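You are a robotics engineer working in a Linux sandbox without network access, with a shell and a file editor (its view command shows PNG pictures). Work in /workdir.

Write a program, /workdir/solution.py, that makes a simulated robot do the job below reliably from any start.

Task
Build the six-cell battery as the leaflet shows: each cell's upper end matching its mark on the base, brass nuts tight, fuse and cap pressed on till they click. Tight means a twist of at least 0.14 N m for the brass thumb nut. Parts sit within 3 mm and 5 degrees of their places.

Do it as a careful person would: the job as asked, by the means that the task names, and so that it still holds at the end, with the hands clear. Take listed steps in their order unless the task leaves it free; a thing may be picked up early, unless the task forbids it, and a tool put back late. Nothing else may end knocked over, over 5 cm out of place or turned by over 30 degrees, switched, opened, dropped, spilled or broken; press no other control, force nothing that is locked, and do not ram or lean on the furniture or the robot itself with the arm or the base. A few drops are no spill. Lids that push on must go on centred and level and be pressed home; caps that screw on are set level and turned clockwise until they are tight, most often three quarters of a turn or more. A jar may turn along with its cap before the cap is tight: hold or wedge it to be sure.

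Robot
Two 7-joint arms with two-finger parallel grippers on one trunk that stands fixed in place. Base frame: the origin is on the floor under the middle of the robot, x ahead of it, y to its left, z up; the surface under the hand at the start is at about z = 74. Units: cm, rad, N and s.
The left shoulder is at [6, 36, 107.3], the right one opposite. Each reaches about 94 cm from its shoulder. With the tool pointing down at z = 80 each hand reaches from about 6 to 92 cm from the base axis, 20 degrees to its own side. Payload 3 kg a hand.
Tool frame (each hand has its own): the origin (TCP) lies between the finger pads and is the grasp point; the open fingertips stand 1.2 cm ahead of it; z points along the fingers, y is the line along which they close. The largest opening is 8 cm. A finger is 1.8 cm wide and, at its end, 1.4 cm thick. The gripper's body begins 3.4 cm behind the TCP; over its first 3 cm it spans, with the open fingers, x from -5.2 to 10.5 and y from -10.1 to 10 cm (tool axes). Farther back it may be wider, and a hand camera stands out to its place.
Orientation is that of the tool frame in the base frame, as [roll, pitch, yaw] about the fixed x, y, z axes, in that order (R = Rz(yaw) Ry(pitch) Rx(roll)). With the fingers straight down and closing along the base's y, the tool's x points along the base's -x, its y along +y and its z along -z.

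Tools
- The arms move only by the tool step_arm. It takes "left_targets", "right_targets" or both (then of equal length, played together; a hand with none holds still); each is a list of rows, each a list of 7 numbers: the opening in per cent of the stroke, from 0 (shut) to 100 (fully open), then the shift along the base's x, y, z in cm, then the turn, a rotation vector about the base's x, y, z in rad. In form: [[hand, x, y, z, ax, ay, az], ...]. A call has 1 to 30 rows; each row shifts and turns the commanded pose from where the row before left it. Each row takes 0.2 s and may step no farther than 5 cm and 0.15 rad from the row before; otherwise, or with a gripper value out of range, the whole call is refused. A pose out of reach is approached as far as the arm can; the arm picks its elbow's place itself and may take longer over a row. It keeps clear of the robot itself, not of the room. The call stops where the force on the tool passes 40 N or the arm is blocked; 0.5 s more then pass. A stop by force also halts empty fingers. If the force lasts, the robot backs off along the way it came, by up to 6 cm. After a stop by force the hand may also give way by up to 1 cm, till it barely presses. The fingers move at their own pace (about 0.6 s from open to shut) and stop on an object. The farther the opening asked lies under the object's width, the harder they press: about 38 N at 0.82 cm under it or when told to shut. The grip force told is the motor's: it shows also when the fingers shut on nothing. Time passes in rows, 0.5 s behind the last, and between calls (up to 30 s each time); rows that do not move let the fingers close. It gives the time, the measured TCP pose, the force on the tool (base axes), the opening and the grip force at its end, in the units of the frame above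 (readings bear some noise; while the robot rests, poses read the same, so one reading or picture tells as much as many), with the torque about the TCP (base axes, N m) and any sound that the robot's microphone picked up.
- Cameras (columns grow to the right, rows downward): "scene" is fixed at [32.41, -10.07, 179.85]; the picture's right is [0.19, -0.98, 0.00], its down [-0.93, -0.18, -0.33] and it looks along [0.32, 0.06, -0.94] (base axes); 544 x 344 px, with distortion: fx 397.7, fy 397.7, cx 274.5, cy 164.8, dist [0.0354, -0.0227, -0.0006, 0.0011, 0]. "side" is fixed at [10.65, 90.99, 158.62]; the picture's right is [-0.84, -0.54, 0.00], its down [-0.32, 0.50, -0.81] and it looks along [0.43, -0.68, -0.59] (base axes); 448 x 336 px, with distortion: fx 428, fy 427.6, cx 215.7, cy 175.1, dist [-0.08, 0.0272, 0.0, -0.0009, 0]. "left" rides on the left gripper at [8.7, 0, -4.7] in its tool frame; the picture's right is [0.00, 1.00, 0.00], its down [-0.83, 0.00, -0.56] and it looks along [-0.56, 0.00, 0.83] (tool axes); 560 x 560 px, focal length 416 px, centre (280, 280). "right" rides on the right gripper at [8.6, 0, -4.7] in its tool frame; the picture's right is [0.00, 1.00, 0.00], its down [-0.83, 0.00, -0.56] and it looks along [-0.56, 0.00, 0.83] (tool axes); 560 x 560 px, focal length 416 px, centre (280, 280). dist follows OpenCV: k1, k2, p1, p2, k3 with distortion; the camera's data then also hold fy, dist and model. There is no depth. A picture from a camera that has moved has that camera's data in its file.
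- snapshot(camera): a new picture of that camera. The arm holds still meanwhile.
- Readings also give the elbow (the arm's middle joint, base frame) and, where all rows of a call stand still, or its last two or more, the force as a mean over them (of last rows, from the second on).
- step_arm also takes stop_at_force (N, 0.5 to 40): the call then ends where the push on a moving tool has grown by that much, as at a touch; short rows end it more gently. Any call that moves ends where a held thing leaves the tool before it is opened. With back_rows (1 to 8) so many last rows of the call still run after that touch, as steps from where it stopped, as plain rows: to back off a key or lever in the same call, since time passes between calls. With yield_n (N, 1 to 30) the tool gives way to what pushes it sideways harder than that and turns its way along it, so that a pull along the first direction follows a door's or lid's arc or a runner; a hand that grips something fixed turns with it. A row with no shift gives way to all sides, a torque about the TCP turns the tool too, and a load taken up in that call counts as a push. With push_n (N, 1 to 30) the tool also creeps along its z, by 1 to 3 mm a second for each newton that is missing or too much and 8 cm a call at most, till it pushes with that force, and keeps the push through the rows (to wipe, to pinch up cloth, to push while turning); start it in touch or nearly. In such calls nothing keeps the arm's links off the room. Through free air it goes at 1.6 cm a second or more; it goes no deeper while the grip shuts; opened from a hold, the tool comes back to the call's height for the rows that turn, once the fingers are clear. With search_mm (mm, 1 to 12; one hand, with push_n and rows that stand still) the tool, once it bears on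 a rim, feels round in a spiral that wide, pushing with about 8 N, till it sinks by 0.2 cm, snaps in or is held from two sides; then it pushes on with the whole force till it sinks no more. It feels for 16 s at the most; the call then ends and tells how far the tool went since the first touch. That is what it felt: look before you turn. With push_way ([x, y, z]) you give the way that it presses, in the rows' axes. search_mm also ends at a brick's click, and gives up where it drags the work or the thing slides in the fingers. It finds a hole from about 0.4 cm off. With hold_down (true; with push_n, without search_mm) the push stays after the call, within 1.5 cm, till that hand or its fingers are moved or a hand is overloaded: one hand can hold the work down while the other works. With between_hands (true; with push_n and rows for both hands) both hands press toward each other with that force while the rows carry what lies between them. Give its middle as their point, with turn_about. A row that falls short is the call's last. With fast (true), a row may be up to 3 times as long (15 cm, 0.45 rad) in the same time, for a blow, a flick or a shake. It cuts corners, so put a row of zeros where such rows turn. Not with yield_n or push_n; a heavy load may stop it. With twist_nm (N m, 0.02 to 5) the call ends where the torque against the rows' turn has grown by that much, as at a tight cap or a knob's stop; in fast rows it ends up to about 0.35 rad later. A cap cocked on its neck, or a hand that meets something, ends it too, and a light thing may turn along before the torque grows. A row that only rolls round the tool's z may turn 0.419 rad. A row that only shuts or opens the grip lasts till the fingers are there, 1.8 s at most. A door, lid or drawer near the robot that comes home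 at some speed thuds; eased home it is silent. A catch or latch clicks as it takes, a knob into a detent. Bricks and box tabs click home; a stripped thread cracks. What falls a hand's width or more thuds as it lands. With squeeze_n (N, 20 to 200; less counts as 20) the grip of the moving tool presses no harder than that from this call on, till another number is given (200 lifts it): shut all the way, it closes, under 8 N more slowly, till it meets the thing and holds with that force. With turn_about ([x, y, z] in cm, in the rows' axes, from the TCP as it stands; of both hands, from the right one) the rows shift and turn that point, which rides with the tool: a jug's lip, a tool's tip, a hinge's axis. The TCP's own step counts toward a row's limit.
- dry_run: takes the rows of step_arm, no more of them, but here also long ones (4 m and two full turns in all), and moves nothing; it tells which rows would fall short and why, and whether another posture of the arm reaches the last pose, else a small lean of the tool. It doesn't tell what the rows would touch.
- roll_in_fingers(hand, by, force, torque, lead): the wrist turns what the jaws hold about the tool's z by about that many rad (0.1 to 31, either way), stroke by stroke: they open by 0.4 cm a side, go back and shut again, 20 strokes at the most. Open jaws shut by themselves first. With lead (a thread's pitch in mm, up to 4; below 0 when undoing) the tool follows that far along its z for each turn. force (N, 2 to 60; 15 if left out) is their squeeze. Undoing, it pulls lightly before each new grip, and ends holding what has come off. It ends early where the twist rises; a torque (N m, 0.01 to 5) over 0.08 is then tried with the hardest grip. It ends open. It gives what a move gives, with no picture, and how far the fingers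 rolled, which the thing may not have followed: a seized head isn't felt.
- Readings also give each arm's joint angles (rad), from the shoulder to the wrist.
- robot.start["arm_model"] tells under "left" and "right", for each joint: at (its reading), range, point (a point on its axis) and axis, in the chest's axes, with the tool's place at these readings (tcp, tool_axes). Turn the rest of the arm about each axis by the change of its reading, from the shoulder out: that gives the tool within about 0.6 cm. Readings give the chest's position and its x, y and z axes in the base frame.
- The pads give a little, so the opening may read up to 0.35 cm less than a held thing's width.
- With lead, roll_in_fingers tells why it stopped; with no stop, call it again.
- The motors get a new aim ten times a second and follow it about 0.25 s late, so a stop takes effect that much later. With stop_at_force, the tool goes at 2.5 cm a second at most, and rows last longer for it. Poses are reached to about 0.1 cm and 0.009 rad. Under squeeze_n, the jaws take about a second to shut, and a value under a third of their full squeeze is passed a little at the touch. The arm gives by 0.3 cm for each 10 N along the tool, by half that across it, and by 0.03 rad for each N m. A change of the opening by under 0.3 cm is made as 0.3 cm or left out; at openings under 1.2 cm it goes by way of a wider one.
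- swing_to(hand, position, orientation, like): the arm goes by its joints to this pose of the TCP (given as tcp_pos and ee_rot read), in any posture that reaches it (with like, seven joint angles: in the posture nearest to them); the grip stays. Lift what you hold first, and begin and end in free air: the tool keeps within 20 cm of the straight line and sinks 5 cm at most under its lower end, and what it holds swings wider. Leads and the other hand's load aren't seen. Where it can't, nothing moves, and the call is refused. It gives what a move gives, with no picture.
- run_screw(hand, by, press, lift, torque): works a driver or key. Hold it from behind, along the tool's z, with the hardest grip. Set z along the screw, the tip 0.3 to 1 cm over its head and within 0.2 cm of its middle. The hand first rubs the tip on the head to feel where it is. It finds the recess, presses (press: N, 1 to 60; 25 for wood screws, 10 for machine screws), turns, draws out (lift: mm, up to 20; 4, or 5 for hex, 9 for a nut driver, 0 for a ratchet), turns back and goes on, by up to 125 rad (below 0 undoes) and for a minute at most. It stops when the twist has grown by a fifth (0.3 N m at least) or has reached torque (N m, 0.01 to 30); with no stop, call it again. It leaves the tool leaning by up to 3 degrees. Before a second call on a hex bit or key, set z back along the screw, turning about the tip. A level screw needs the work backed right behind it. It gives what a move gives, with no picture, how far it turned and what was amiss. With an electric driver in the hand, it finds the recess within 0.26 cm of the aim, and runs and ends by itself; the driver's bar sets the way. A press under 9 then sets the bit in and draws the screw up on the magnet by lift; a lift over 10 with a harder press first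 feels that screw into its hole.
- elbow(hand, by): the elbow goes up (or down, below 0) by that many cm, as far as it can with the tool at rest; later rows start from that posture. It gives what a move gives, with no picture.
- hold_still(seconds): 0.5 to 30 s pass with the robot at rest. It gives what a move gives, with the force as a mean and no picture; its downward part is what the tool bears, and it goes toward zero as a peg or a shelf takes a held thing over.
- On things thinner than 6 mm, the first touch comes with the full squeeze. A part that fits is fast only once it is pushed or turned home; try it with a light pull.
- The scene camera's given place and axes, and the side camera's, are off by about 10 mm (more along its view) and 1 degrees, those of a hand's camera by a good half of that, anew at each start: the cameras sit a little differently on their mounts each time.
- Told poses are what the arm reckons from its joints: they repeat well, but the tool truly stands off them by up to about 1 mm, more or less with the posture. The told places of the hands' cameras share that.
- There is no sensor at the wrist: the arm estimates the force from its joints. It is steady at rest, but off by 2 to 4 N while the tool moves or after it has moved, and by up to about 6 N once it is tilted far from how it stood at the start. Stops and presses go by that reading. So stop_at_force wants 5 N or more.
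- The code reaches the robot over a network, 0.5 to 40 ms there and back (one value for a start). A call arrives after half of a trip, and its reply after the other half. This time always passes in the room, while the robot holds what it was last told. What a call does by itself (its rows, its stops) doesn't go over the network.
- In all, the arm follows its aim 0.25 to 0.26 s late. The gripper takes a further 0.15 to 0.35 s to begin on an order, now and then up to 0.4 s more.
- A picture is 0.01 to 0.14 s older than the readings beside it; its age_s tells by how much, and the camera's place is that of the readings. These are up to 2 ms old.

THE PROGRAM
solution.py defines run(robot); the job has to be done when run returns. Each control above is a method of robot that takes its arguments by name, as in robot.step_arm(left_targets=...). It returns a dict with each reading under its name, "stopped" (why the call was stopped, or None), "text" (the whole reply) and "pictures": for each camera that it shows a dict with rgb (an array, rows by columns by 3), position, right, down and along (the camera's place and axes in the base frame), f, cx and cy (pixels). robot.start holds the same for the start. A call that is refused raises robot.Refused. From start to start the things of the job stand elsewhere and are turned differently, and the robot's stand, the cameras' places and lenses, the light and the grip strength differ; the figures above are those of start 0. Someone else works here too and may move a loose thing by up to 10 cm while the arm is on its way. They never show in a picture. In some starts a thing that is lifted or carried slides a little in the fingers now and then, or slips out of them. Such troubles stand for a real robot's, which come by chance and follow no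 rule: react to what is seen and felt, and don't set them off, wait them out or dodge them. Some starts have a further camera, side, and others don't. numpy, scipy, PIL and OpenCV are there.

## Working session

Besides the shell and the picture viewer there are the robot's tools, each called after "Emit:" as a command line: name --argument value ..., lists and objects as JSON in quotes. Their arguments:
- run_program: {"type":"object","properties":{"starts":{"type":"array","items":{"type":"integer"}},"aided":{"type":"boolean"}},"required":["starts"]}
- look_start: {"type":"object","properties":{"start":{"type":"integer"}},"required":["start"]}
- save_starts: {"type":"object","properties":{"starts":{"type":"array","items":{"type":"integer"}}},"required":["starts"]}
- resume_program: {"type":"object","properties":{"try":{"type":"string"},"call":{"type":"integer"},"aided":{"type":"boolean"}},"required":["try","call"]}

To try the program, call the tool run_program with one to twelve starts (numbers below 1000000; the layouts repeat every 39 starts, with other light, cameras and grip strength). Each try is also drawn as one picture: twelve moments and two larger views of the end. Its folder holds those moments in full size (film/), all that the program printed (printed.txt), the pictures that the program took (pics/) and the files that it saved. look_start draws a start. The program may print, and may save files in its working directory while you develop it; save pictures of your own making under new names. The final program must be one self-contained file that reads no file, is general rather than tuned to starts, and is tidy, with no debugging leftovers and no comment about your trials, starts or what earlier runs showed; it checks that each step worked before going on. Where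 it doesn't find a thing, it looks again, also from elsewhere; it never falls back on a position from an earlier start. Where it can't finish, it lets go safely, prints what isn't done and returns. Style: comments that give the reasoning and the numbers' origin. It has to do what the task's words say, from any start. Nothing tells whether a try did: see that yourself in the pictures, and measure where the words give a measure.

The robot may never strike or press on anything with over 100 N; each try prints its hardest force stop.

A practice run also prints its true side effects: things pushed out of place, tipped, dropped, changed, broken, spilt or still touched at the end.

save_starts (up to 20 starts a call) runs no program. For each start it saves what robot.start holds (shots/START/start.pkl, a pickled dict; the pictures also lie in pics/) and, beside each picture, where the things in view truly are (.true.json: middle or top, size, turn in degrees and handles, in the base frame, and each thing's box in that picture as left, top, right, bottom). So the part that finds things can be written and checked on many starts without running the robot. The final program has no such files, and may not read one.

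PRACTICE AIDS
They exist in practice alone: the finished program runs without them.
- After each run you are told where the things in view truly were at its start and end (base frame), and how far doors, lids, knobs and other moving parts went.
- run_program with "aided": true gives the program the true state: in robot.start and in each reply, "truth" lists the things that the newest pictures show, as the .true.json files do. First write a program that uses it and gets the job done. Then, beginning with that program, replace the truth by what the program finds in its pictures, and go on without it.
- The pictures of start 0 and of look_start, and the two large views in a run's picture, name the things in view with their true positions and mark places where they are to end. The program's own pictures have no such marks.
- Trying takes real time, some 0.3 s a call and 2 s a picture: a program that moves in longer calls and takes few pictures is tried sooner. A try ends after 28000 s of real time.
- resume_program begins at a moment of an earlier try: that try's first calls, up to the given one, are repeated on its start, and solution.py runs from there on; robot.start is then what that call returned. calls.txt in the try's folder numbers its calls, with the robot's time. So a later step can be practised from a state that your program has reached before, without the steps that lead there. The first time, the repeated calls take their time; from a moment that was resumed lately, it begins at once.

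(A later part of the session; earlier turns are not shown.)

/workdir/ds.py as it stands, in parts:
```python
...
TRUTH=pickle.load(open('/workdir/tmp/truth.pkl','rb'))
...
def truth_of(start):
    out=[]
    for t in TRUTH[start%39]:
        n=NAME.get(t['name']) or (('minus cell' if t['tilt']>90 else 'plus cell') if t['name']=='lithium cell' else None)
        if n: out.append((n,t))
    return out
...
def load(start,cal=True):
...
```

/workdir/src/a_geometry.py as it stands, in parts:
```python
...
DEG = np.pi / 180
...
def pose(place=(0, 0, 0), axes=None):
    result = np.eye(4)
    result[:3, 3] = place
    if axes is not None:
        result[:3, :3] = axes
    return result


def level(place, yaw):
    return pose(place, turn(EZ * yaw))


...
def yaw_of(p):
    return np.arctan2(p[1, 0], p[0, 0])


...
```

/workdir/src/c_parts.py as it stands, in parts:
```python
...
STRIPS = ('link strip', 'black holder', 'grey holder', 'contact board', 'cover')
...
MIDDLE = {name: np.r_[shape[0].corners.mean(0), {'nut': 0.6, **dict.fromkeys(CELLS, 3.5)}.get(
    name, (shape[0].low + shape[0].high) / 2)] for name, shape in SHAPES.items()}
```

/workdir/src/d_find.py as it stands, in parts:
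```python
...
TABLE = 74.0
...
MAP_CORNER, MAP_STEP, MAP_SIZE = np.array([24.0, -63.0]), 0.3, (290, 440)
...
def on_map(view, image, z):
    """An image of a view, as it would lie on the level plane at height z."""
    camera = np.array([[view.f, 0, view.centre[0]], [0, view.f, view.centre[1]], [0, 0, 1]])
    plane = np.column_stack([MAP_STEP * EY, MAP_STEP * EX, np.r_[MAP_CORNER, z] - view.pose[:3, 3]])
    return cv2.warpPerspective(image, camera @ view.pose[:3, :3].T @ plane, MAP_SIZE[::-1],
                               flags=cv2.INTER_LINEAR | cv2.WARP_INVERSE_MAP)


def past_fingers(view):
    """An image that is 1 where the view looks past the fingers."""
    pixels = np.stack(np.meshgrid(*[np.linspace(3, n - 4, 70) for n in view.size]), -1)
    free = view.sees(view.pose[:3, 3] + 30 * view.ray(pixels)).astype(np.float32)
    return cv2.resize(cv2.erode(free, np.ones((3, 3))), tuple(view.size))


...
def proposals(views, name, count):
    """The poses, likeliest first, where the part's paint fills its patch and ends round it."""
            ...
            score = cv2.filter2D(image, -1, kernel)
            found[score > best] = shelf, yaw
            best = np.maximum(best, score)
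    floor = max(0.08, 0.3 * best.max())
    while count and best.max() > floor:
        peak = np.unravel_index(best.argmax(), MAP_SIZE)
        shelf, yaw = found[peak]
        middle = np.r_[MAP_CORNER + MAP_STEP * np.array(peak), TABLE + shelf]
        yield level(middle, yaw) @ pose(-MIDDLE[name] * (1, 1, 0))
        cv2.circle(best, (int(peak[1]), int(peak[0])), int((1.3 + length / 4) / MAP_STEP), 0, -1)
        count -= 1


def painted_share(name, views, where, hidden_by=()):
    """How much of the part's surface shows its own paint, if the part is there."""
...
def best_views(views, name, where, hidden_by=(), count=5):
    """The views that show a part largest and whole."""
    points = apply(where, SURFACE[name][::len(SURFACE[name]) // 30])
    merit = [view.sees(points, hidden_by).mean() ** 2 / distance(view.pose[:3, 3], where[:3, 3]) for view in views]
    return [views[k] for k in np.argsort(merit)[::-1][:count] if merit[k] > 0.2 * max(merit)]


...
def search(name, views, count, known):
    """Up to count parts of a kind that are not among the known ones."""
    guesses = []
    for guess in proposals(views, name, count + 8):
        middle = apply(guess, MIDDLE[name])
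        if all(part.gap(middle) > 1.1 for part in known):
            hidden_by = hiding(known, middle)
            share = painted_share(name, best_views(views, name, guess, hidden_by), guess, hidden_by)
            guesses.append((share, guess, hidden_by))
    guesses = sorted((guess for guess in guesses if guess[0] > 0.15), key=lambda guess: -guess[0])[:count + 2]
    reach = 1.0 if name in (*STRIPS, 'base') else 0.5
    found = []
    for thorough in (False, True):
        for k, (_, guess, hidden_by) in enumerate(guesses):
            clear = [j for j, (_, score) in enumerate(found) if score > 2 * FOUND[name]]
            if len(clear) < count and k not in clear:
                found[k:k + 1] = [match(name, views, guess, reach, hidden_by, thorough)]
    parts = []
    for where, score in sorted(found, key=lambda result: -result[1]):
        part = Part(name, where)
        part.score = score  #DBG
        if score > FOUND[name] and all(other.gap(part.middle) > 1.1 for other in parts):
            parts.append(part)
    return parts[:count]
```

View /workdir/start0/pics/000_scene.png

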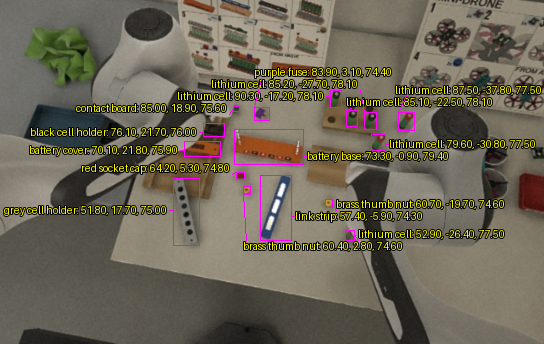

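```bash
cd /workdir && cat > tgrey.py <<'E'
from ds import *
n=sys.argv[1]
for s in [int(a) for a in sys.argv[2:]]:
    S,C=load(s); V=S['left']+S['right']
    T=[t for m,t in truth_of(s) if m==n]
    print(s,[(t['centre'],t['yaw'],t['tilt']) for t in T])
    for g in proposals(V,n,9):
        B=best_views(V,n,g)
        print('   ',g[:3,3],round(yaw_of(g)/DEG),len(B),round(painted_share(n,B,g),2))
E
python3 tgrey.py 'grey holder' 39 40 42; python3 tgrey.py cap 42 45 52
```

```text
39 [([51.8, 17.7, 75.0], 26.0, 3)]
    [51.6 17.7 74. ] 25 5 0.8
    [45.3 14.7 74. ] 25 5 0.54
    [58.2 36.6 74. ] 0 5 0.97
    [58.2 21.  74. ] 25 5 0.45
    [66.3 36.6 74. ] 178 5 0.99
    [51.9 50.7 74. ] 91 3 0.97
    [72.3 36.6 74. ] 0 5 1.0
    [78.3 36.6 74. ] 0 5 1.0
    [76.5 50.7 75.4] 91 3 0.67
40 [([54.2, 27.4, 75.0], -83.0, 6)]
    [54.  27.3 74.6] 95 5 0.89
    [54.9 20.4 74.6] 95 5 0.54
    [42.  47.7 74. ] 87 2 0.99
    [53.4 34.5 74.6] 95 5 0.67
    [97.5 36.3 74. ] 0 5 0.97
    [65.1 36.6 74. ] 178 5 0.99
    [59.1 36.6 74. ] 178 5 0.98
    [66.9 51.9 74.6] 91 3 0.72
    [88.2 58.2 74. ] 33 3 0.93
42 [([52.9, 31.9, 75.9], 88.0, 4)]
    [52.8 32.1 74.6] 87 5 0.85
    [51.9 51.  75.4] 0 3 0.98
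    [45.9 51.  75.4] 0 2 1.0
    [52.5 24.9 75.4] 87 5 0.51
    [53.1 39.3 74.6] 87 5 0.48
    [74.7 50.7 74.6] 0 4 0.68
    [86.1 51.  74. ] 0 3 0.78
    [80.4 51.3 74. ] 178 3 0.89
    [39.9 51.  75.4] 0 2 1.0
42 [([58.6, -15.9, 74.8], -127.0, 0)]
    [ 58.5 -15.9  74. ] 34 5 0.86
    [64.5 55.2 74. ] 169 3 0.85
    [ 54.6 -55.2  74. ] 0 3 0.71
    [65.7 56.7 74. ] 135 3 0.88
    [ 62.4 -56.1  74. ] 102 3 0.83
    [ 62.1 -60.3  74.6] 169 2 0.96
    [ 54.3 -58.8  74.6] 169 2 0.9
    [ 60.6 -55.2  74.6] 0 3 0.73
    [ 56.7 -55.2  74. ] 0 3 0.67
45 [([92.1, -21.8, 74.8], -8.0, 0)]
    [ 92.1 -21.9  74. ] 0 5 0.72
    [69.6 45.3 74. ] 102 5 0.92
    [71.1 46.5 74. ] 102 5 0.86
    [ 90.3 -21.6  74.6] 0 5 0.36
52 [([89.9, -16.8, 74.8], 96.0, 0)]
    [ 89.7 -16.8  74. ] 0 5 0.69
    [74.4 55.2 74. ] 102 3 0.73
    [ 64.5 -55.5  74. ] 0 3 0.82
    [76.2 56.1 74. ] 34 3 0.95
    [ 72.3 -56.1  74.6] 169 3 0.94
    [ 64.2 -61.2  74.6] 169 2 0.78
    [ 69.3 -55.5  74. ] 0 3 0.69
    [ 66.6 -55.5  74. ] 0 3 0.81
    [ 72.6 -59.4  74.6] 102 3 0.94
```

```bash
cd /workdir && cat > tl.py <<'E'
from ds import *
import collections
for n in ['nut','cap','fuse','plus cell','minus cell',*STRIPS]:
    L=[(s,t) for s in range(39) for m,t in truth_of(s) if m==n]
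    C=np.array([t['centre'] for s,t in L])
    tl=[(s,t['tilt'],t['foot_top_z']) for s,t in L if (abs(t['tilt']-90) if n=='fuse' else t['tilt']%180)>(7 if n in STRIPS else 2)]
    print(n,len(L),C.min(0),C.max(0)); print('    ',tl)
print(collections.Counter(t['name'] for s in range(39) for t in TRUTH[s]))
E
python3 tl.py
```

```text
nut 78 [ 35.8 -38.3  74.6] [88.5 17.9 75.2]
     [(18, 13, [73.8, 75.6]), (24, 44, [73.7, 76.1]), (32, 21, [73.8, 75.8])]
cap 39 [ 40.  -38.8  74.8] [92.1 13.  75.4]
     [(15, 20, [74.0, 76.3])]
fuse 39 [ 35.6 -38.6  74.4] [83.9 26.6 75. ]
     [(6, 80, [73.8, 75.8]), (7, 93, [74.0, 75.6]), (14, 96, [74.0, 75.2]), (23, 109, [74.0, 75.9])]
plus cell 117 [ 31.8 -37.8  77.5] [93.2 22.4 77.5]
     []
minus cell 117 [ 66.3 -33.5  78.1] [90.3  2.3 78.1]
     []
link strip 39 [40.8 -5.9 74.3] [75.1 47.4 75.7]
     [(13, 15, [74.0, 75.3])]
black holder 39 [40.8 -3.1 74.6] [80.2 37.2 76. ]
     [(38, 26, [74.0, 77.4])]
grey holder 39 [34.9 -3.3 74.6] [76.4 38.6 76. ]
     [(2, 18, [74.0, 77.1]), (7, 33, [74.0, 76.5]), (13, 20, [74.0, 76.9]), (16, 8, [74.0, 76.7]), (21, 13, [74.0, 75.8]), (25, 16, [74.0, 75.9]), (26, 15, [74.0, 75.9])]
contact board 39 [43.2  9.2 75. ] [87.5 43.8 76.4]
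     [(0, 36, [74.0, 77.3]), (1, 9, [74.0, 78.9]), (26, 32, [74.0, 77.2]), (37, 25, [74.0, 77.9])]
cover 39 [41.8 -4.9 74.5] [75.5 42.8 75.9]
     [(33, 14, [74.4, 77.0])]
Counter({'lithium cell': 234, 'brass thumb nut': 78, 'battery base': 39, 'link strip': 39, 'black cell holder': 39, 'grey cell holder': 39, 'contact board': 39, 'battery cover': 39, 'purple fuse': 39, 'red socket cap': 39})
```

```bash
cd /workdir && ls shots/3 shots/3/pics | head -20; python3 - <<'E'
import cv2,numpy as np,glob
ims=[]
for s in (1,5,9,13,17,24):
    im=cv2.imread(glob.glob(f'/workdir/shots/{s}/pics/*scene.png')[0]); cv2.putText(im,str(s),(5,20),0,0.7,(0,255,255),2); ims.append(im)
cv2.imwrite('tmp/m.png',np.vstack([np.hstack(ims[i:i+3]) for i in (0,3)]))
E
```

```text
shots/3:
pics
start.pkl

shots/3/pics:
000_left.json
000_left.png
000_left.true.json
000_right.json
000_right.png
000_right.true.json
000_scene.json
000_scene.png
000_scene.true.json
000_side.json
000_side.png
000_side.true.json
```

View /workdir/tmp/m.png

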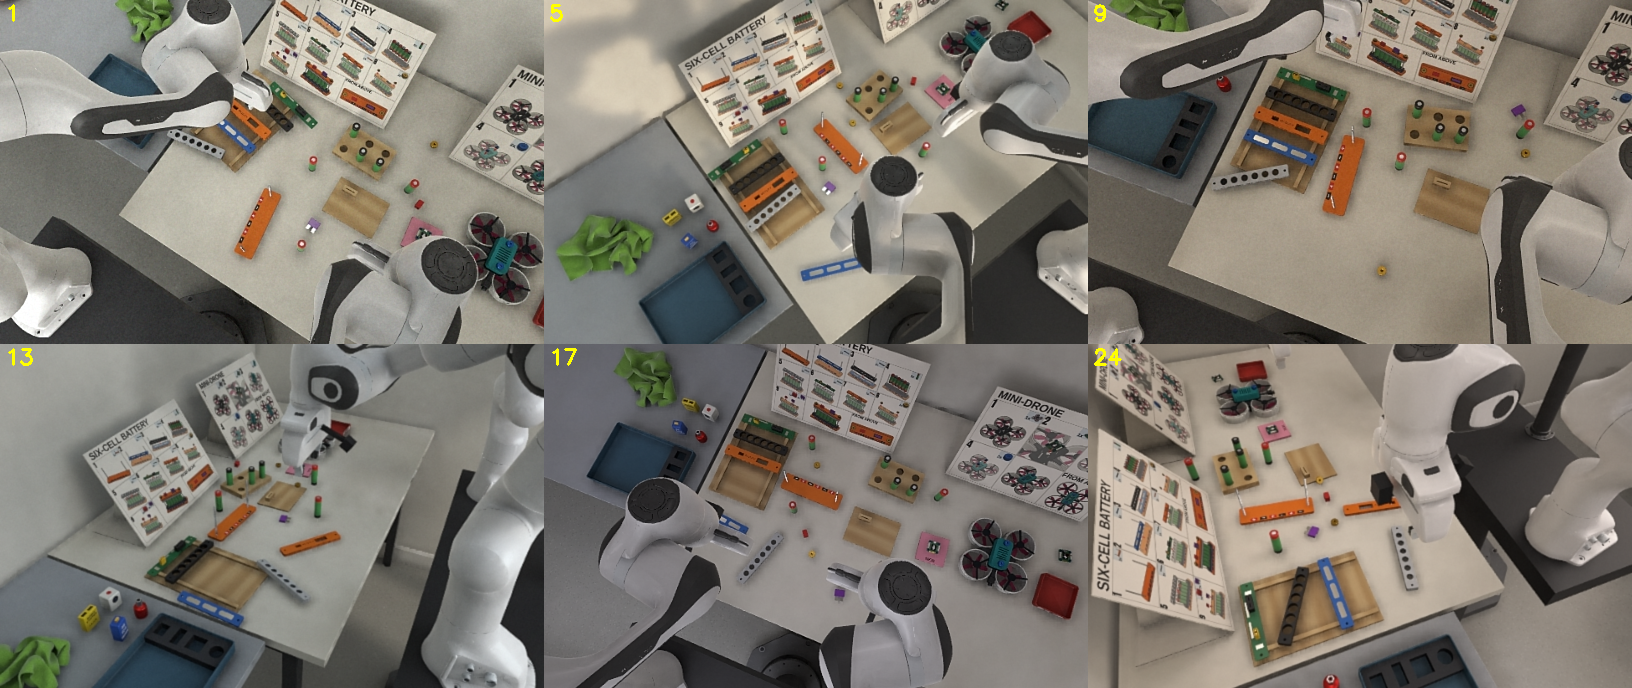

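```bash
cd /workdir && grep -l "sweep\|NCC\|ncc" *.py exp/*.py; python3 - <<'E'
import re
p='/workdir/src/d_find.py'; s=open(p).read()
s=s.replace("""        yield level(middle, yaw) @ pose(-MIDDLE[name] * (1, 1, 0))
""","""        yield level(middle, yaw) @ pose(-MIDDLE[name] * (1, 1, 0)), best[peak]
""")
s=s.replace("""    for guess in proposals(views, name, count + 8):
""","""    for guess, contrast in proposals(views, name, count + 8):
""")
s=s.replace("""            guesses.append((share, guess, hidden_by))
    guesses = sorted((guess for guess in guesses if guess[0] > 0.15), key=lambda guess: -guess[0])[:count + 2]
""","""            if share > 0.15:
                guesses.append((share * contrast, guess, hidden_by))
    guesses = sorted(guesses, key=lambda guess: -guess[0])[:count + 2]
""")
open(p,'w').write(s)
E
cat > src/e_room.py <<'E'
# ---------------------------------------------------------------------------
# What else stands on the bench
# ---------------------------------------------------------------------------

MAP_XY = np.stack(np.meshgrid(*[MAP_CORNER[k] + MAP_STEP * np.arange(MAP_SIZE[k]) for k in (0, 1)],
                              indexing='ij'), -1)


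def sweep(views):
    """For each height, how well the views agree on the pattern that lies there (up to 1).

    The cameras stood mostly side by side, so it is the changes along y that tell height."""
    heights = np.r_[np.arange(0, 5, 0.4), np.arange(5, 27, 0.6)]
    images = [np.dstack([np.sqrt(cv2.GaussianBlur(view.rgb, (0, 0), 1.2) / view.camera.white), past_fingers(view)])
              for view in views]
    scores = []
    for height in heights:
        total, own, count = np.zeros((*MAP_SIZE, 3), np.float32), 0, 0
        for view, image in zip(views, images):
            layer = on_map(view, image, TABLE + height)
            seen = cv2.erode((layer[..., 3] > 0.99).astype(np.float32), np.ones((9, 9)))
            slope = cv2.Sobel(layer[..., :3], -1, 1, 0, scale=1 / 8)
            energy = cv2.blur((slope ** 2).sum(2), (7, 7))
            slope *= (seen / np.sqrt(energy + 2e-4))[..., None]
            total, own, count = total + slope, own + (slope ** 2).sum(2), count + seen
        scores.append(cv2.blur((total ** 2).sum(2) - own, (7, 7)) / np.maximum(count * (count - 1), 6))
    return heights, np.array(scores), count
E
cat > troom.py <<'E'
from ds import *
import time
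rows=[]
for s in [int(a) for a in sys.argv[1:]]:
    S,C=load(s); V=S['left']+S['right']; t0=time.time()
    H,sc,cnt=sweep(V); print(s,time.time()-t0)
    best=sc.max(0); h=H[sc.argmax(0)]
    ims=[on_map(v,np.dstack([v.rgb/v.camera.white,past_fingers(v)]).astype(np.float32),74.) for v in V]
    w=np.array([i[...,3]>0.99 for i in ims]); med=np.nanmedian(np.where(w[...,None],np.array(ims)[...,:3],np.nan),0)
    o=np.clip(np.nan_to_num(med)*180,0,255).astype(np.uint8)[...,::-1]
    col=cv2.applyColorMap(np.clip(np.sqrt(h/27)*255,0,255).astype(np.uint8),cv2.COLORMAP_TURBO)*(best>0.4)[...,None]
    g=cv2.cvtColor(np.clip(best*255,0,255).astype(np.uint8),cv2.COLOR_GRAY2BGR)
    rows.append(np.hstack([x[::-1,::-1] for x in (o,col,g)]))
cv2.imwrite('tmp/m.png',cv2.resize(np.vstack(rows),None,fx=1.3,fy=1.3,interpolation=cv2.INTER_NEAREST))
E
python3 troom.py 39 44 45 2>&1 | grep -v Warn
```

```text
  w=np.array([i[...,3]>0.99 for i in ims]); med=np.nanmedian(np.where(w[...,None],np.array(ims)[...,:3],np.nan),0)
39 6.047688722610474
44 6.279945373535156
45 6.260758876800537
```

View /workdir/tmp/m.png

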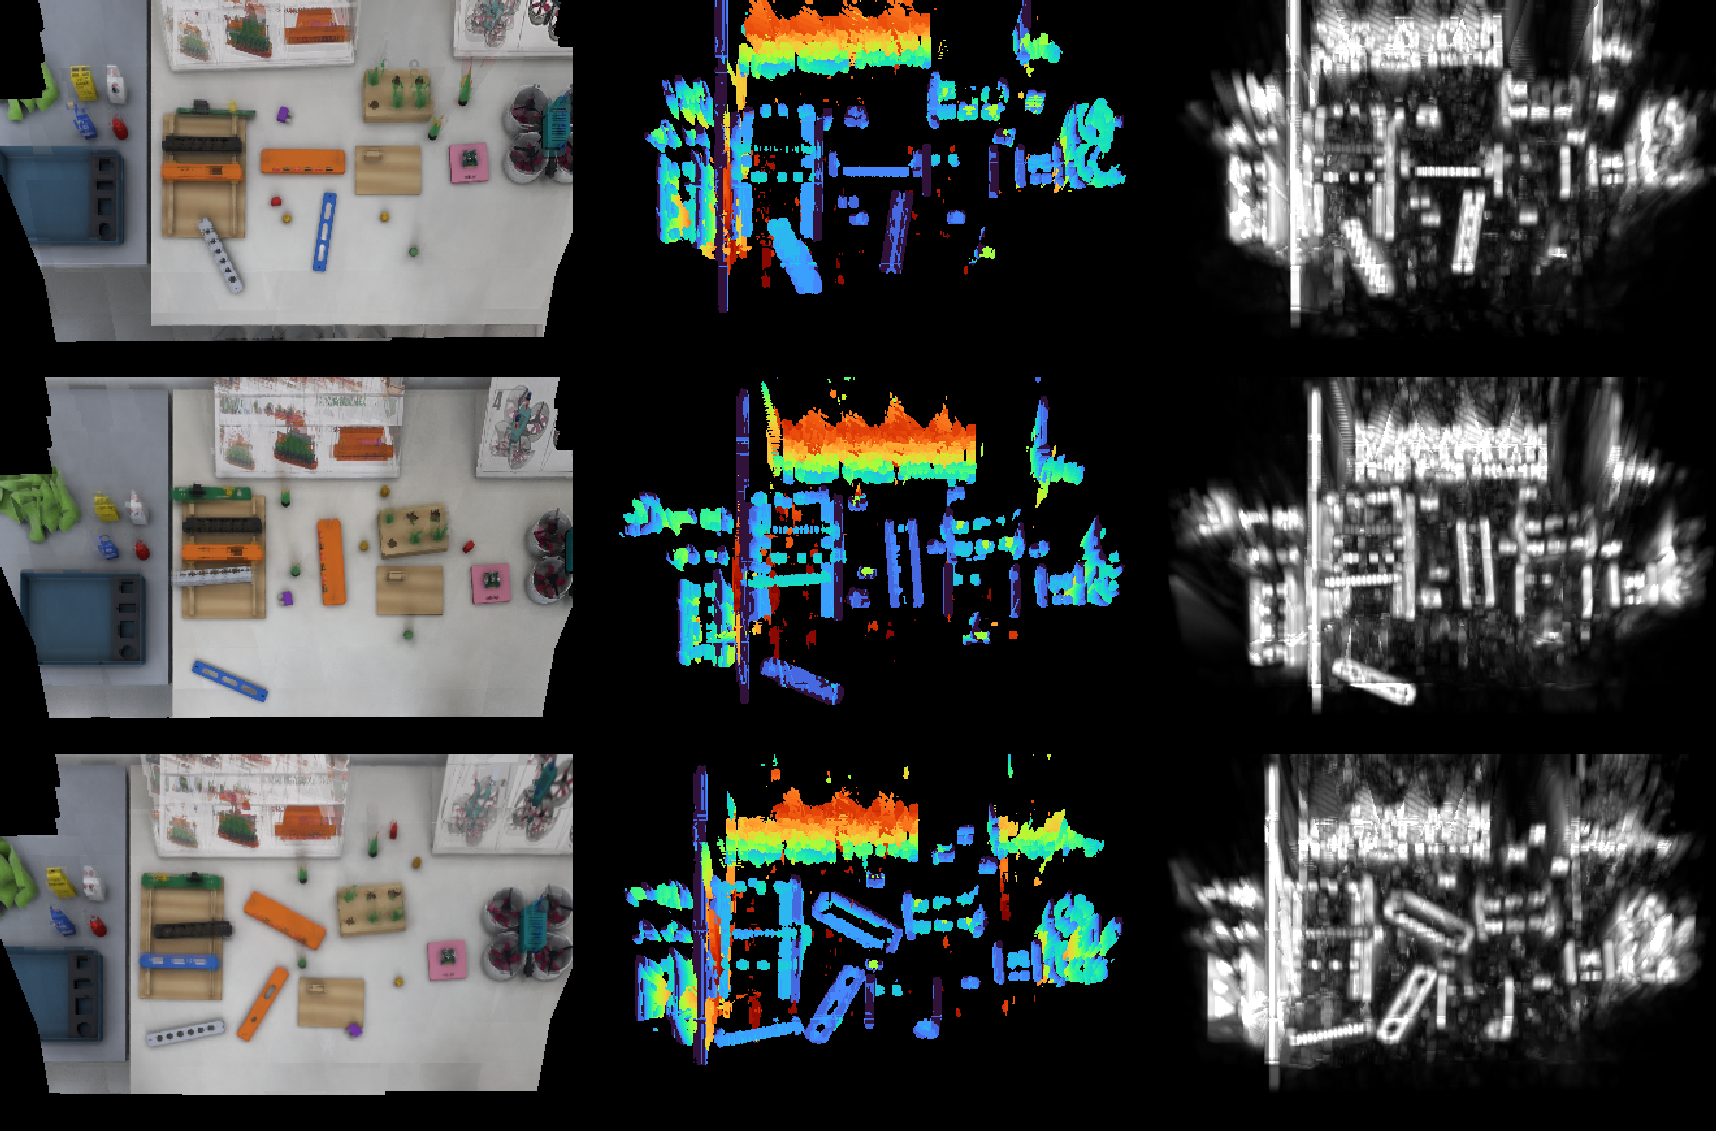

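```bash
cd /workdir && cat > tleaf.py <<'E'
from ds import *
for s in [int(a) for a in sys.argv[1:]]:
    S,C=load(s); V=S['left']+S['right']
    H,sc,cnt=sweep(V); best=sc.max(0); h=H[sc.argmax(0)]
    m=(best>0.5)&(h>4)&(h<24)&(MAP_XY[...,0]>75)
    P=np.c_[MAP_XY[m],h[m]]
    for sel in (P[:,1]>-25,P[:,1]<-35):
        Q=P[sel]; rng=np.random.default_rng(0); bb=None
        if len(Q)<10: continue
        for it in range(500):
            q=Q[rng.choice(len(Q),3)]
            try: c=np.linalg.solve(np.c_[np.ones(3),q[:,1:]],q[:,0])
            except: continue
            inl=np.abs(c[0]+Q[:,1:]@c[1:]-Q[:,0])<0.5
            if bb is None or inl.sum()>bb.sum(): bb=inl
        c=np.linalg.lstsq(np.c_[np.ones(bb.sum()),Q[bb,1:]],Q[bb,0],rcond=None)[0]
        print(s,'x0,dy,dz',c,bb.sum(),len(Q),Q[bb].min(0),Q[bb].max(0))
E
python3 tleaf.py 39 40 41 42 43 44 45 48 52
```

```text
39 x0,dy,dz [94.912 -0.04   0.599] 1860 5555 [ 96.  -13.8   4.4] [106.2  30.3  18.8]
39 x0,dy,dz [103.691   0.299   1.396] 81 352 [ 97.5 -40.8   4.4] [102.  -35.1   6.8]
40 x0,dy,dz [85.123  0.005  0.585] 2122 5478 [ 87.3 -17.4   4.4] [97.8 28.2 21.2]
40 x0,dy,dz [104.342   0.224  -1.228] 169 367 [ 83.7 -46.8   4.4] [ 90.9 -35.1   9.8]
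41 x0,dy,dz [81.975 -0.001  0.559] 2209 5304 [ 84.  -24.9   4.4] [94.5 42.9 21.8]
41 x0,dy,dz [79.757 -0.08   0.525] 211 686 [ 84.9 -48.6   4.4] [ 90.9 -35.1  15.2]
42 x0,dy,dz [81.528 -0.004  0.561] 1842 4866 [ 83.7 -24.9   4.4] [94.5 42.6 22.4]
42 x0,dy,dz [80.523 -0.029  0.63 ] 493 1005 [ 84.  -57.6   4.4] [ 91.2 -35.1  15.2]
43 x0,dy,dz [87.021  0.009  0.567] 1814 5389 [ 89.1 -24.9   4.4] [99.3 39.  21.2]
43 x0,dy,dz [110.605   0.39   -1.293] 88 154 [ 87.6 -44.1   4.4] [ 91.5 -35.1   6.2]
44 x0,dy,dz [87.005  0.001  0.581] 2241 6044 [ 89.4 -24.    4.4] [99.3 23.4 21.2]
44 x0,dy,dz [104.274   0.221  -1.461] 95 143 [ 81.3 -45.6   4.4] [ 89.4 -38.4   9.8]
45 x0,dy,dz [86.213  0.003  0.57 ] 1848 5482 [ 88.5 -17.1   4.4] [98.7 38.7 21.2]
45 x0,dy,dz [83.646 -0.118  0.504] 229 663 [ 90.  -48.6   4.4] [ 94.5 -35.1  11. ]
48 x0,dy,dz [81.823  0.004  0.54 ] 2200 5216 [ 83.7 -24.6   4.4] [93.9 21.9 21.8]
48 x0,dy,dz [94.784  0.011 -1.229] 167 409 [ 83.1 -46.8   4.4] [ 89.4 -35.7   9.2]
52 x0,dy,dz [90.487 -0.055  0.587] 1720 5951 [ 91.2 -24.9   4.4] [102.6  36.3  19.4]
52 x0,dy,dz [84.792 -0.14   0.967] 107 362 [ 93.6 -39.6   4.4] [ 99.  -35.1   8.6]
```

```bash
cd /workdir && wc -l exp/*.py && cat exp/common.py && for f in e1 e2 e3; do echo "#### $f"; cat exp/$f.py; done
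```

```text
   55 exp/common.py
   29 exp/e1.py
   34 exp/e2.py
   29 exp/e3.py
   28 exp/e4.py
   39 exp/e5.py
   22 exp/e6.py
   24 exp/e7.py
   23 exp/e8.py
   14 exp/e9.py
   29 exp/survey.py
  326 total

MOUNT={'left': [[0.9999921474047987, -0.002786833198551414, -0.002817568005170955, 0.45685503332094973], [0.002771344104189813, 0.9999811095362501, -0.005486366967968417, 0.665406129259418], [0.002832804369610483, 0.005478515435270348, 0.9999809803631411, -0.3348548021161025], [0.0, 0.0, 0.0, 1.0]], 'right': [[0.9997448150063306, -0.01998701233417072, -0.010527307628852876, 0.6075196006553889], [0.020011974273068396, 0.9997971607582281, 0.0022711727100131287, 0.21301335881173802], [0.010479778320787522, -0.0024812653502528452, 0.9999420071027169, 0.31547046628775705], [0.0, 0.0, 0.0, 1.0]]}
def setup(robot):
    rig = Rig(robot)
    rig.readings['pictures']={s:robot.snapshot(camera=s)['pictures'][s] for s in ('left','right')}
    L, R = Arm(rig, 'left'), Arm(rig, 'right')
    for a in (L, R):
        a.mount = np.array(MOUNT[a.side]); a.opening = min(8, a.width)
    return rig, L, R
def truth(arm, word):
    r = arm.rig.robot.snapshot(camera='scene')
    out = [(t['name'], t['centre'], t['yaw'], t['tilt']) for t in r.get('truth', []) if any(w in t['name'] for w in word.split())]
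    log('TRUTH', out)
def show(p): return f"{p[:3,3]} rot {rotvec_of(p[:3,:3])/DEG}"
S=np.array([.5,.5,.5,.03,.03,.06])
def measure(arm, name, guess, hover, offs=((0,4,0),(0,-4,0)), spread=S, hidden=lambda: (), reaches=(0.5,0.25,0.1,0.05), shape=None):
    V=[]
    for o in offs:
        arm.move(hover @ pose(o)); v=arm.look(); v.solids+=list(hidden()); V.append(v)
    w,q=fit(shape or SHAPES[name],V,guess,spread,reaches)
    log('FIT',name,show(w),round(q,2)); return w
def in_hand(arm,name,guess):
    v=arm.look(); w,q=fit(SHAPES[name],[v],v.tool@guess,[.3,.1,.3,.02,.05,.01],(0.3,0.15,0.05,0.03))
    h=inverse(v.tool)@w; log('INHAND',name,difference(guess,h),round(q,2)); return h
def at_z(p,z): return shifted(p,EZ*(z-p[2,3]))
def park(a): a.move(at_z(a.aim,105),pose([40,50*a.sign,108],DOWN))
def mv(name,x,z): return [p.moved(x,z) for p in SHAPES[name]]
def full_stack():
    stack=SHAPES['base']+mv('link strip',0,1.0)+mv('black holder',0,1.6)
    for k in range(6): stack+=mv(['plus cell','minus cell'][k%2],CELL_X[k],1.6)
    return stack+mv('grey holder',0,7.6)+mv('contact board',0,8.8)+mv('cover',0,9.0)
def facing(arm, place, wrist):
    yaw = arm.bearing(np.array(place)) - arm.sign*45*DEG + wrist
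    return pose(place, tool_axes(yaw))
def rolls(start, angle):
    n=int(abs(angle)/0.41)+1
    return [start@level([0,0,0],angle*(k+1)/n) for k in range(n)]
def see_nut(R,w):
    v=R.look(); w2,q=fit(SHAPES['nut'],[v],w,[.3,.3,.3,.005,.005,.001],(0.3,0.15,0.05,0.03)); return level(w2[:3,3],0),q
def pecks(R,name,held,base,stack,x,top,deep,offs,force,hover):
    for o in offs:
        T=hover(base,x,o,top+.35)
        R.settle(T,[held[:3,3]])
        ok=R.move(shifted(R.aim,EZ*(deep-top-.35)),pace=.2,stop_at_force=force)
        log('PECK',force,o,ok,difference(base@pose([x,0,0]),R.pose@held)[:3],R.reading('ft_force'))
        R.move(hover(base,x,(0,0),top+.6))
def top_stack(): return mv('contact board',0,8.8)+mv('cover',0,9.0)+SHAPES['base'][1:]
def spot(fitted,local,axes=np.eye(3)): return level(apply(fitted,local),yaw_of(fitted))@pose(axes=axes)
def press(R,base,x,z):
    R.move(at_z(R.aim,max(R.aim[2,3],90))); R.grip(0)
    T=spot(base,[x,0,z+1.2+1],tool_axes(90*DEG))
    R.move(at_z(T,90),T)
    for f in (10,20,30):
        ok=R.move(shifted(T,-3*EZ),pace=.2,stop_at_force=f); log('PRESS',f,ok,R.pose[2,3]-1.2-base[2,3])
    R.move(at_z(T,91))
#### e1
def run(robot):
    rig,L,R=setup(robot); park(R)
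    base=level([62.4,-1.3,74.1],-95*DEG)
    for name,c,top,zb in (('link strip',[57.1,22.3,75.5],.6,.8),('black holder',[69.1,22.4,75.5],1.2,1.4)):
        w=level(c,-90*DEG)
        G=pose([-4,0,1.2+(0.1 if top<1 else 0.55)],tool_axes(0))
        w=measure(L,name,w,at_z(w@G,90))
        w=level(w[:3,3],yaw_of(w))
        L.opening=4.6
        L.move(shifted(w@G,3*EZ)); L.move(w@G,stop_at_force=6)
        L.grip(0)
        L.move(shifted(L.aim,2*EZ),pace=1); L.move(at_z(L.aim,92))
        held=in_hand(L,name,inverse(G))
        hover=base@pose([0,0,13])@inverse(held)
        base=measure(L,'base',base,hover,((0,7,0),(0,-7,0)),hidden=lambda:[p.solid(L.pose@held,.05) for p in SHAPES[name]])
        base=level(base[:3,3],yaw_of(base))
        L.settle(base@pose([0,0,11.2])@inverse(held))
        held=in_hand(L,name,held)
        log('part vs base',difference(base,L.pose@held))
        ok=L.move(shifted(L.aim,-1.6*EZ),pace=.2,stop_at_force=6)
        L.look(); log('OK',ok)
        ok=L.move(at_z(L.aim,base[2,3]+3.3),pace=.5,stop_at_force=6)
        L.look(); log('OK',ok)
        L.grip(4.5); L.look()
        L.move(at_z(L.aim,90))
        truth(L,'base link black')
        base=measure(L,'base',base,at_z(L.aim,90),((0,7,0),(0,-7,0)),hidden=lambda:[p.solid(base@pose([0,0,zb]),.05) for p in SHAPES[name]])
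        base=level(base[:3,3],yaw_of(base))
    park(L)
#### e2
def run(robot):
    rig,L,R=setup(robot)
    base=level([62.4,-1.2,74.0],-95*DEG)
    stack=SHAPES['base']+mv('link strip',0,1.0)+mv('black holder',0,1.6)
    cells=[('plus cell',[46.2,-10.5,74],20,0),('minus cell',[68.6,-20.6,74.6],90,0),('plus cell',[73.9,-2.3,74],0,8),('minus cell',[68.4,-25.8,74.6],90,0),('plus cell',[79.9,-24.5,74],90,0),('minus cell',[74.1,-15.7,74.6],90,0)]
    for k,(name,c,yaw,lean) in enumerate(cells):
        w=level(c,0)
        G=pose([0,0,6.4],tool_axes(yaw*DEG,lean_toward(R.bearing(np.array(c)),lean*DEG)))
        R.opening=5
        w=measure(R,name,w,at_z(w@G,91),spread=[.5,.5,.5,.01,.01,.01])
        w=level(w[:3,3],0)
        R.move(shifted(w@G,3*EZ)); R.move(w@G,stop_at_force=6)
        R.grip(0)
        R.move(shifted(R.aim,3.5*EZ),pace=1); R.move(at_z(R.aim,94))
        v=R.look(); h,q=fit(SHAPES[name],[v],R.pose@inverse(G),[.2,.05,.3,.02,.08,.001],(0.3,0.15,0.05,0.03))
        held=inverse(R.pose)@h; log('INHAND',difference(inverse(G),held),q)
        # spin about the cell's axis so that the tool's x lies along the row
        spin=yaw_of(inverse(held)@pose(axes=DOWN)); held=held@level([0,0,0],spin+np.pi)
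        hover=base@pose([CELL_X[k],0,11.5])@inverse(held)
        base=measure(R,'base',base,hover,((0,6,0),(0,-6,0)),hidden=lambda:[p.solid(R.pose@held,.05) for p in SHAPES[name]],shape=stack)
        base=level(base[:3,3],yaw_of(base))
        R.move(base@pose([CELL_X[k],0,11.5])@inverse(held))
        R.move(base@pose([CELL_X[k],0,3.4])@inverse(held),pace=2)
        v=R.look(); h,q=fit(SHAPES[name],[v],R.pose@held,[.1,.05,.1,.01,.02,.001],(0.15,0.05,0.03))
        v.solids+=[p.solid(h,.05) for p in SHAPES[name]]
        b2,q2=fit(stack,[v],base,[.1,.1,.05,.002,.002,.01],(.15,.05,.03))
        log('cell vs base',difference(base@pose([CELL_X[k],0,0]),R.pose@held),'seen',difference(b2@pose([CELL_X[k],0,0]),h),q,q2)
        ok=R.move(base@pose([CELL_X[k],0,1.55])@inverse(held),pace=.3,stop_at_force=6)
        log('OK',ok,difference(base@pose([CELL_X[k],0,0]),R.pose@held))
        R.grip(4.0); R.look()
        R.move(at_z(R.aim,91))
        truth(R,'base lithium')
        stack=stack+mv(name,CELL_X[k],1.6)
    park(R)
#### e3
def run(robot):
    rig,L,R=setup(robot)
    base=level([62.5,-1.2,74.0],-95*DEG)
    stack=SHAPES['base']+mv('link strip',0,1.0)+mv('black holder',0,1.6)
    for k in range(6): stack+=mv(['plus cell','minus cell'][k%2],CELL_X[k],1.6)
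    for name,c,yaw,G,zb in (('grey holder',[39.3,-.4,74],153,pose([-4,0,1.6],tool_axes(np.pi*0)),7.6),('contact board',[75.1,22.4,75.4],-90,pose([3.2,0,1.7],tool_axes(0)),8.6),('cover',[63.1,22.4,75.4],-90,pose([-4,0,1.4],tool_axes(0)),8.8)):
        w=level(c,yaw*DEG)
        w=measure(L,name,w,at_z(w@G,91))
        w=level(w[:3,3],yaw_of(w))
        L.opening=4.8
        L.move(shifted(w@G,3*EZ)); L.move(w@G,stop_at_force=6)
        L.grip(0)
        L.move(shifted(L.aim,2*EZ),pace=1); L.move(at_z(L.aim,93))
        held=in_hand(L,name,inverse(G))
        hover=base@pose([0,0,15])@inverse(held)
        base=measure(L,'base',base,hover,((0,7,0),(0,-7,0)),hidden=lambda:[p.solid(L.pose@held,.05) for p in SHAPES[name]],shape=stack)
        base=level(base[:3,3],yaw_of(base))
        L.settle(base@pose([0,0,11.2])@inverse(held))
        held=in_hand(L,name,held)
        log('part vs base',difference(base,L.pose@held))
        ok=L.move(base@pose([0,0,zb-1])@inverse(held),pace=.25,stop_at_force=7)
        L.look(); log('OK',ok,difference(base,L.pose@held))
        L.grip(4.8); L.look()
        L.move(at_z(L.aim,93))
        truth(L,'base grey board cover')
        w=measure(L,name,base@pose([0,0,zb]),at_z(L.aim,93),((0,7,0),(0,-7,0)))
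        log('part vs base',difference(base,w))
        stack+=mv(name,0,difference(base,w)[2])
    park(L)
```

```bash
cd /workdir && for f in e5 e6 e8 e9; do echo "#### $f"; cat exp/$f.py; done; ls runs; cat lg
```

```text
#### e5
def run(robot):
    rig,L,R=setup(robot)
    base=level([62.5,-1.2,74.0],-95.4*DEG); stack=full_stack(); nuts={}
    for c,x in (([53.7,-4.9,74],8.2),([51,.9,74],-8.2)):
        name='nut'
        w=level(c,0); G=pose([0,0,1.4],tool_axes(0))
        R.opening=4
        w=measure(R,name,w,at_z(w@G,91),spread=[.5,.5,.5,.02,.02,.01]); w=level(w[:3,3],0)
        G=pose([0,0,1.4],tool_axes(-5*DEG))
        R.move(at_z(w@G,91),shifted(w@G,3*EZ)); R.move(w@G,stop_at_force=6)
        log('before',difference(w,see_nut(R,w)[0]))
        R.grip(0); log('after',difference(w,see_nut(R,w)[0]))
        R.move(shifted(R.aim,2*EZ),pace=1); R.move(at_z(R.aim,93))
        held=in_hand(R,name,inverse(G))
        off=held[:3,3]
        def tool_for(p,wrist):
            T=facing(R,p,wrist); return shifted(T,-T[:3,:3]@off)
        base=measure(R,'base',base,tool_for(apply(base,[x,0,14]),150*DEG),((0,4,0),(0,-4,0)),hidden=lambda:[p.solid(R.pose@held,.05) for p in SHAPES[name]],shape=stack)
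        base=level(base[:3,3],yaw_of(base))
        R.settle(tool_for(apply(base,[x,0,11.2]),150*DEG)); R.look()
        ok=R.move(tool_for(apply(base,[x,0,10.4]),150*DEG),pace=.15,stop_at_force=5)
        R.look(); log('OK',ok,difference(base@pose([x,0,0]),R.pose@held))
        p=(R.aim@held)[:3,3]
        R.follow([tool_for(p-EZ*0.07*k/36,(150-k*300/36)*DEG) for k in range(1,37)],twist_nm=0.1)
        log('OK first',difference(base@pose([x,0,0]),R.pose@held),R.reading('wrist_torque'))
        R.grip(3.0)
        w,q=see_nut(R,R.pose@held); log('NUT',difference(base@pose([x,0,0]),w)[:3],q); truth(R,'base nut cover')
        if q<0.15: return
        for k in range(9):
            R.move(facing(R,w[:3,3]+1.4*EZ,R.wrist_turn(R.aim)))
            R.follow(rolls(R.aim,R.wrist_turn(R.aim)-150*DEG))
            R.grip(0,squeeze_n=20)
            ok=R.follow(rolls(R.aim,300*DEG),twist_nm=0.1); tq=R.reading('wrist_torque')
            R.grip(3.0)
            w,q=see_nut(R,w); d=difference(base@pose([x,0,0]),w)[:3]; log('NUT',ok,d,q,tq,R.wrist_turn(R.pose)/DEG); truth(R,'base nut cover')
            if q<0.15: return
            if not ok or (d[2]<10.09 and x>0): break
        nuts[x]=w
        R.grip(4,squeeze_n=200); R.move(at_z(R.aim,93))
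#### e6
def run(robot):
    rig,L,R=setup(robot)
    base=level([62.5,-1.2,74.0],-95.4*DEG); stack=full_stack()
    c,x,name=[53.7,-4.9,74],8.2,'nut'
    w=level(c,0); G=pose([0,0,1.4],tool_axes(0)); R.opening=4
    w=measure(R,name,w,at_z(w@G,91),spread=[.5,.5,.5,.02,.02,.01]); w=level(w[:3,3],0)
    R.move(at_z(w@G,91),shifted(w@G,3*EZ)); R.move(w@G,stop_at_force=6)
    R.grip(0)
    R.move(shifted(R.aim,2*EZ),pace=1); R.move(at_z(R.aim,93))
    held=in_hand(R,name,inverse(G)); off=held[:3,3]
    def hover(base,x,o,z):
        T=pose(apply(base,[x+o[0],o[1],z]),tool_axes(-5*DEG)); return shifted(T,-T[:3,:3]@off)
    base=measure(R,'base',base,hover(base,x,(0,0),14),((0,5,0),(0,-3,0)),hidden=lambda:[p.solid(R.pose@held,.05) for p in SHAPES[name]],shape=stack)
    base=level(base[:3,3],yaw_of(base))
    R.move(hover(base,x,(0,0),11.5))
    pecks(R,name,held,base,stack,x,10.8,10.2,[(0,0),(.1,0),(-.1,0),(0,.1),(0,-.1),(.17,0),(-.17,0),(0,.17),(0,-.17)],12,hover)
    truth(R,'base'); in_hand(R,name,held)
    for o in ((.25,0),(0,.25)):
        R.settle(hover(base,x,o,10.9),[off])
        r=rig.call('step_arm',right_targets=[[0,0,0,0,0,0,0]]*3,push_n=8,search_mm=4); R.aim=R.pose
        log('PECK search',o,difference(base@pose([x,0,0]),R.pose@held)[:3]); truth(R,'base')
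        R.move(shifted(R.aim,EZ))
#### e8
UP=pose((0,0,0),turn(-np.pi/2*EX))@pose((0,-0.4,-0.45))   # lying frame -> upright, origin under the body
def run(robot):
    rig,L,R=setup(robot)
    base=level([62.5,-1.0,74.0],-95.4*DEG)
    name='fuse'; w=level([44.957,-17.99,73.975],-40.2*DEG); R.opening=4.5
    a=23*DEG
    G=pose([0,-.8,.08+.9*np.sin(a)+1.2*np.cos(a)],tool_axes(90*DEG,lean_toward(90*DEG,a)))
    R.move(at_z(w@G,90),shifted(w@G,3*EZ)); R.look(); ok=R.move(w@G,stop_at_force=6); R.look(); log(R.reading('joint angles'))
    log('W',ok,R.grip(0)); R.look(); R.move(shifted(R.aim,2*EZ),pace=1); R.move(at_z(R.aim,92)); held=in_hand(R,name,inverse(G)); truth(R,'fuse')
    if R.width<2: return
    for flip in (0,np.pi):
        goal=lambda z: spot(base,[FUSE_X,0,z],turn(EZ*flip))@UP@inverse(held)
        if goal(12)[0,2]>0: break
    log('goal',yaw_and_lean(goal(12)[:3,:3]),R.wrist_turn(goal(12)))
    R.move(goal(18)); held=in_hand(R,name,held); log(R.reading('joint angles'))
    V=[]
    for o in ((0,4,0),(0,-4,0),(-3,0,0)):
        R.move(shifted(goal(15),o)); v=R.look(); v.solids+=[p.solid(R.pose@held,.05) for p in SHAPES[name]]; V.append(v)
    b2,q=fit(top_stack(),V,base,S,(0.5,.25,.1,.05)); log('FIT',show(b2),q)
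    if q>.3: base=b2
    R.move(goal(14)); R.settle(goal(12.1),[held[:3,3]]); held=in_hand(R,name,held); log(R.reading('joint angles'))
    for f in (7,14):
        ok=R.move(goal(10.4),pace=.15,stop_at_force=f); log('OK',f,ok,difference(base@pose([FUSE_X,0,0],turn(EZ*flip)),R.pose@held@inverse(UP))); in_hand(R,name,held); truth(R,'fuse base')
#### e9
def run(robot):
    rig,L,R=setup(robot); R.opening=0
    base=level([62.4,-1.04,74.0],-95.5*DEG)
    for f in (10,20):
        ok=R.move(shifted(R.aim,-1.2*EZ),pace=.15,stop_at_force=f); log('OK',f,ok); R.look(); truth(R,'fuse base')
        if 'snap' in rig.heard: break
    R.grip(4.5); R.look(); truth(R,'fuse base')
    R.move(shifted(R.aim,5*EZ)); R.look(); R.move(at_z(R.aim,96))
    press(R,base,FUSE_X,12.5); truth(R,'fuse base')
    R.grip(8)
    for yaw in (0,70,-60):
        R.move(pose([62.4,-1,99],tool_axes(yaw*DEG))); R.look()
    for yaw in (0,70,-60):
        R.move(pose([62.4,-1,92],tool_axes(yaw*DEG,lean_toward(yaw*DEG,-20*DEG)))@pose([0,0,-4])); R.look()
003_start36
004_start36
005_start36
006_start36
007_start0
007_start1
007_start13
008_start36
009_start36
010_start36
011_start36
012_start36
013_start36
014_start36
015_start36
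016_start36
017_start36
018_start36
019_start36
020_start39
020_start40
021_start41
021_start42
021_start43
021_start44
021_start45
021_start46
021_start47
021_start48
021_start49
021_start50
021_start51
021_start52
#!/bin/bash
# prints the newest run's log, only the moving arm's part
d=$(ls -d /workdir/runs/${1:-*}* | sort | tail -1)
sed -E 's/ \| stops so far: [0-9]+, the hardest at [0-9]+ N//; s/step_arm \{//; s/_targets//' $d/log.txt
```

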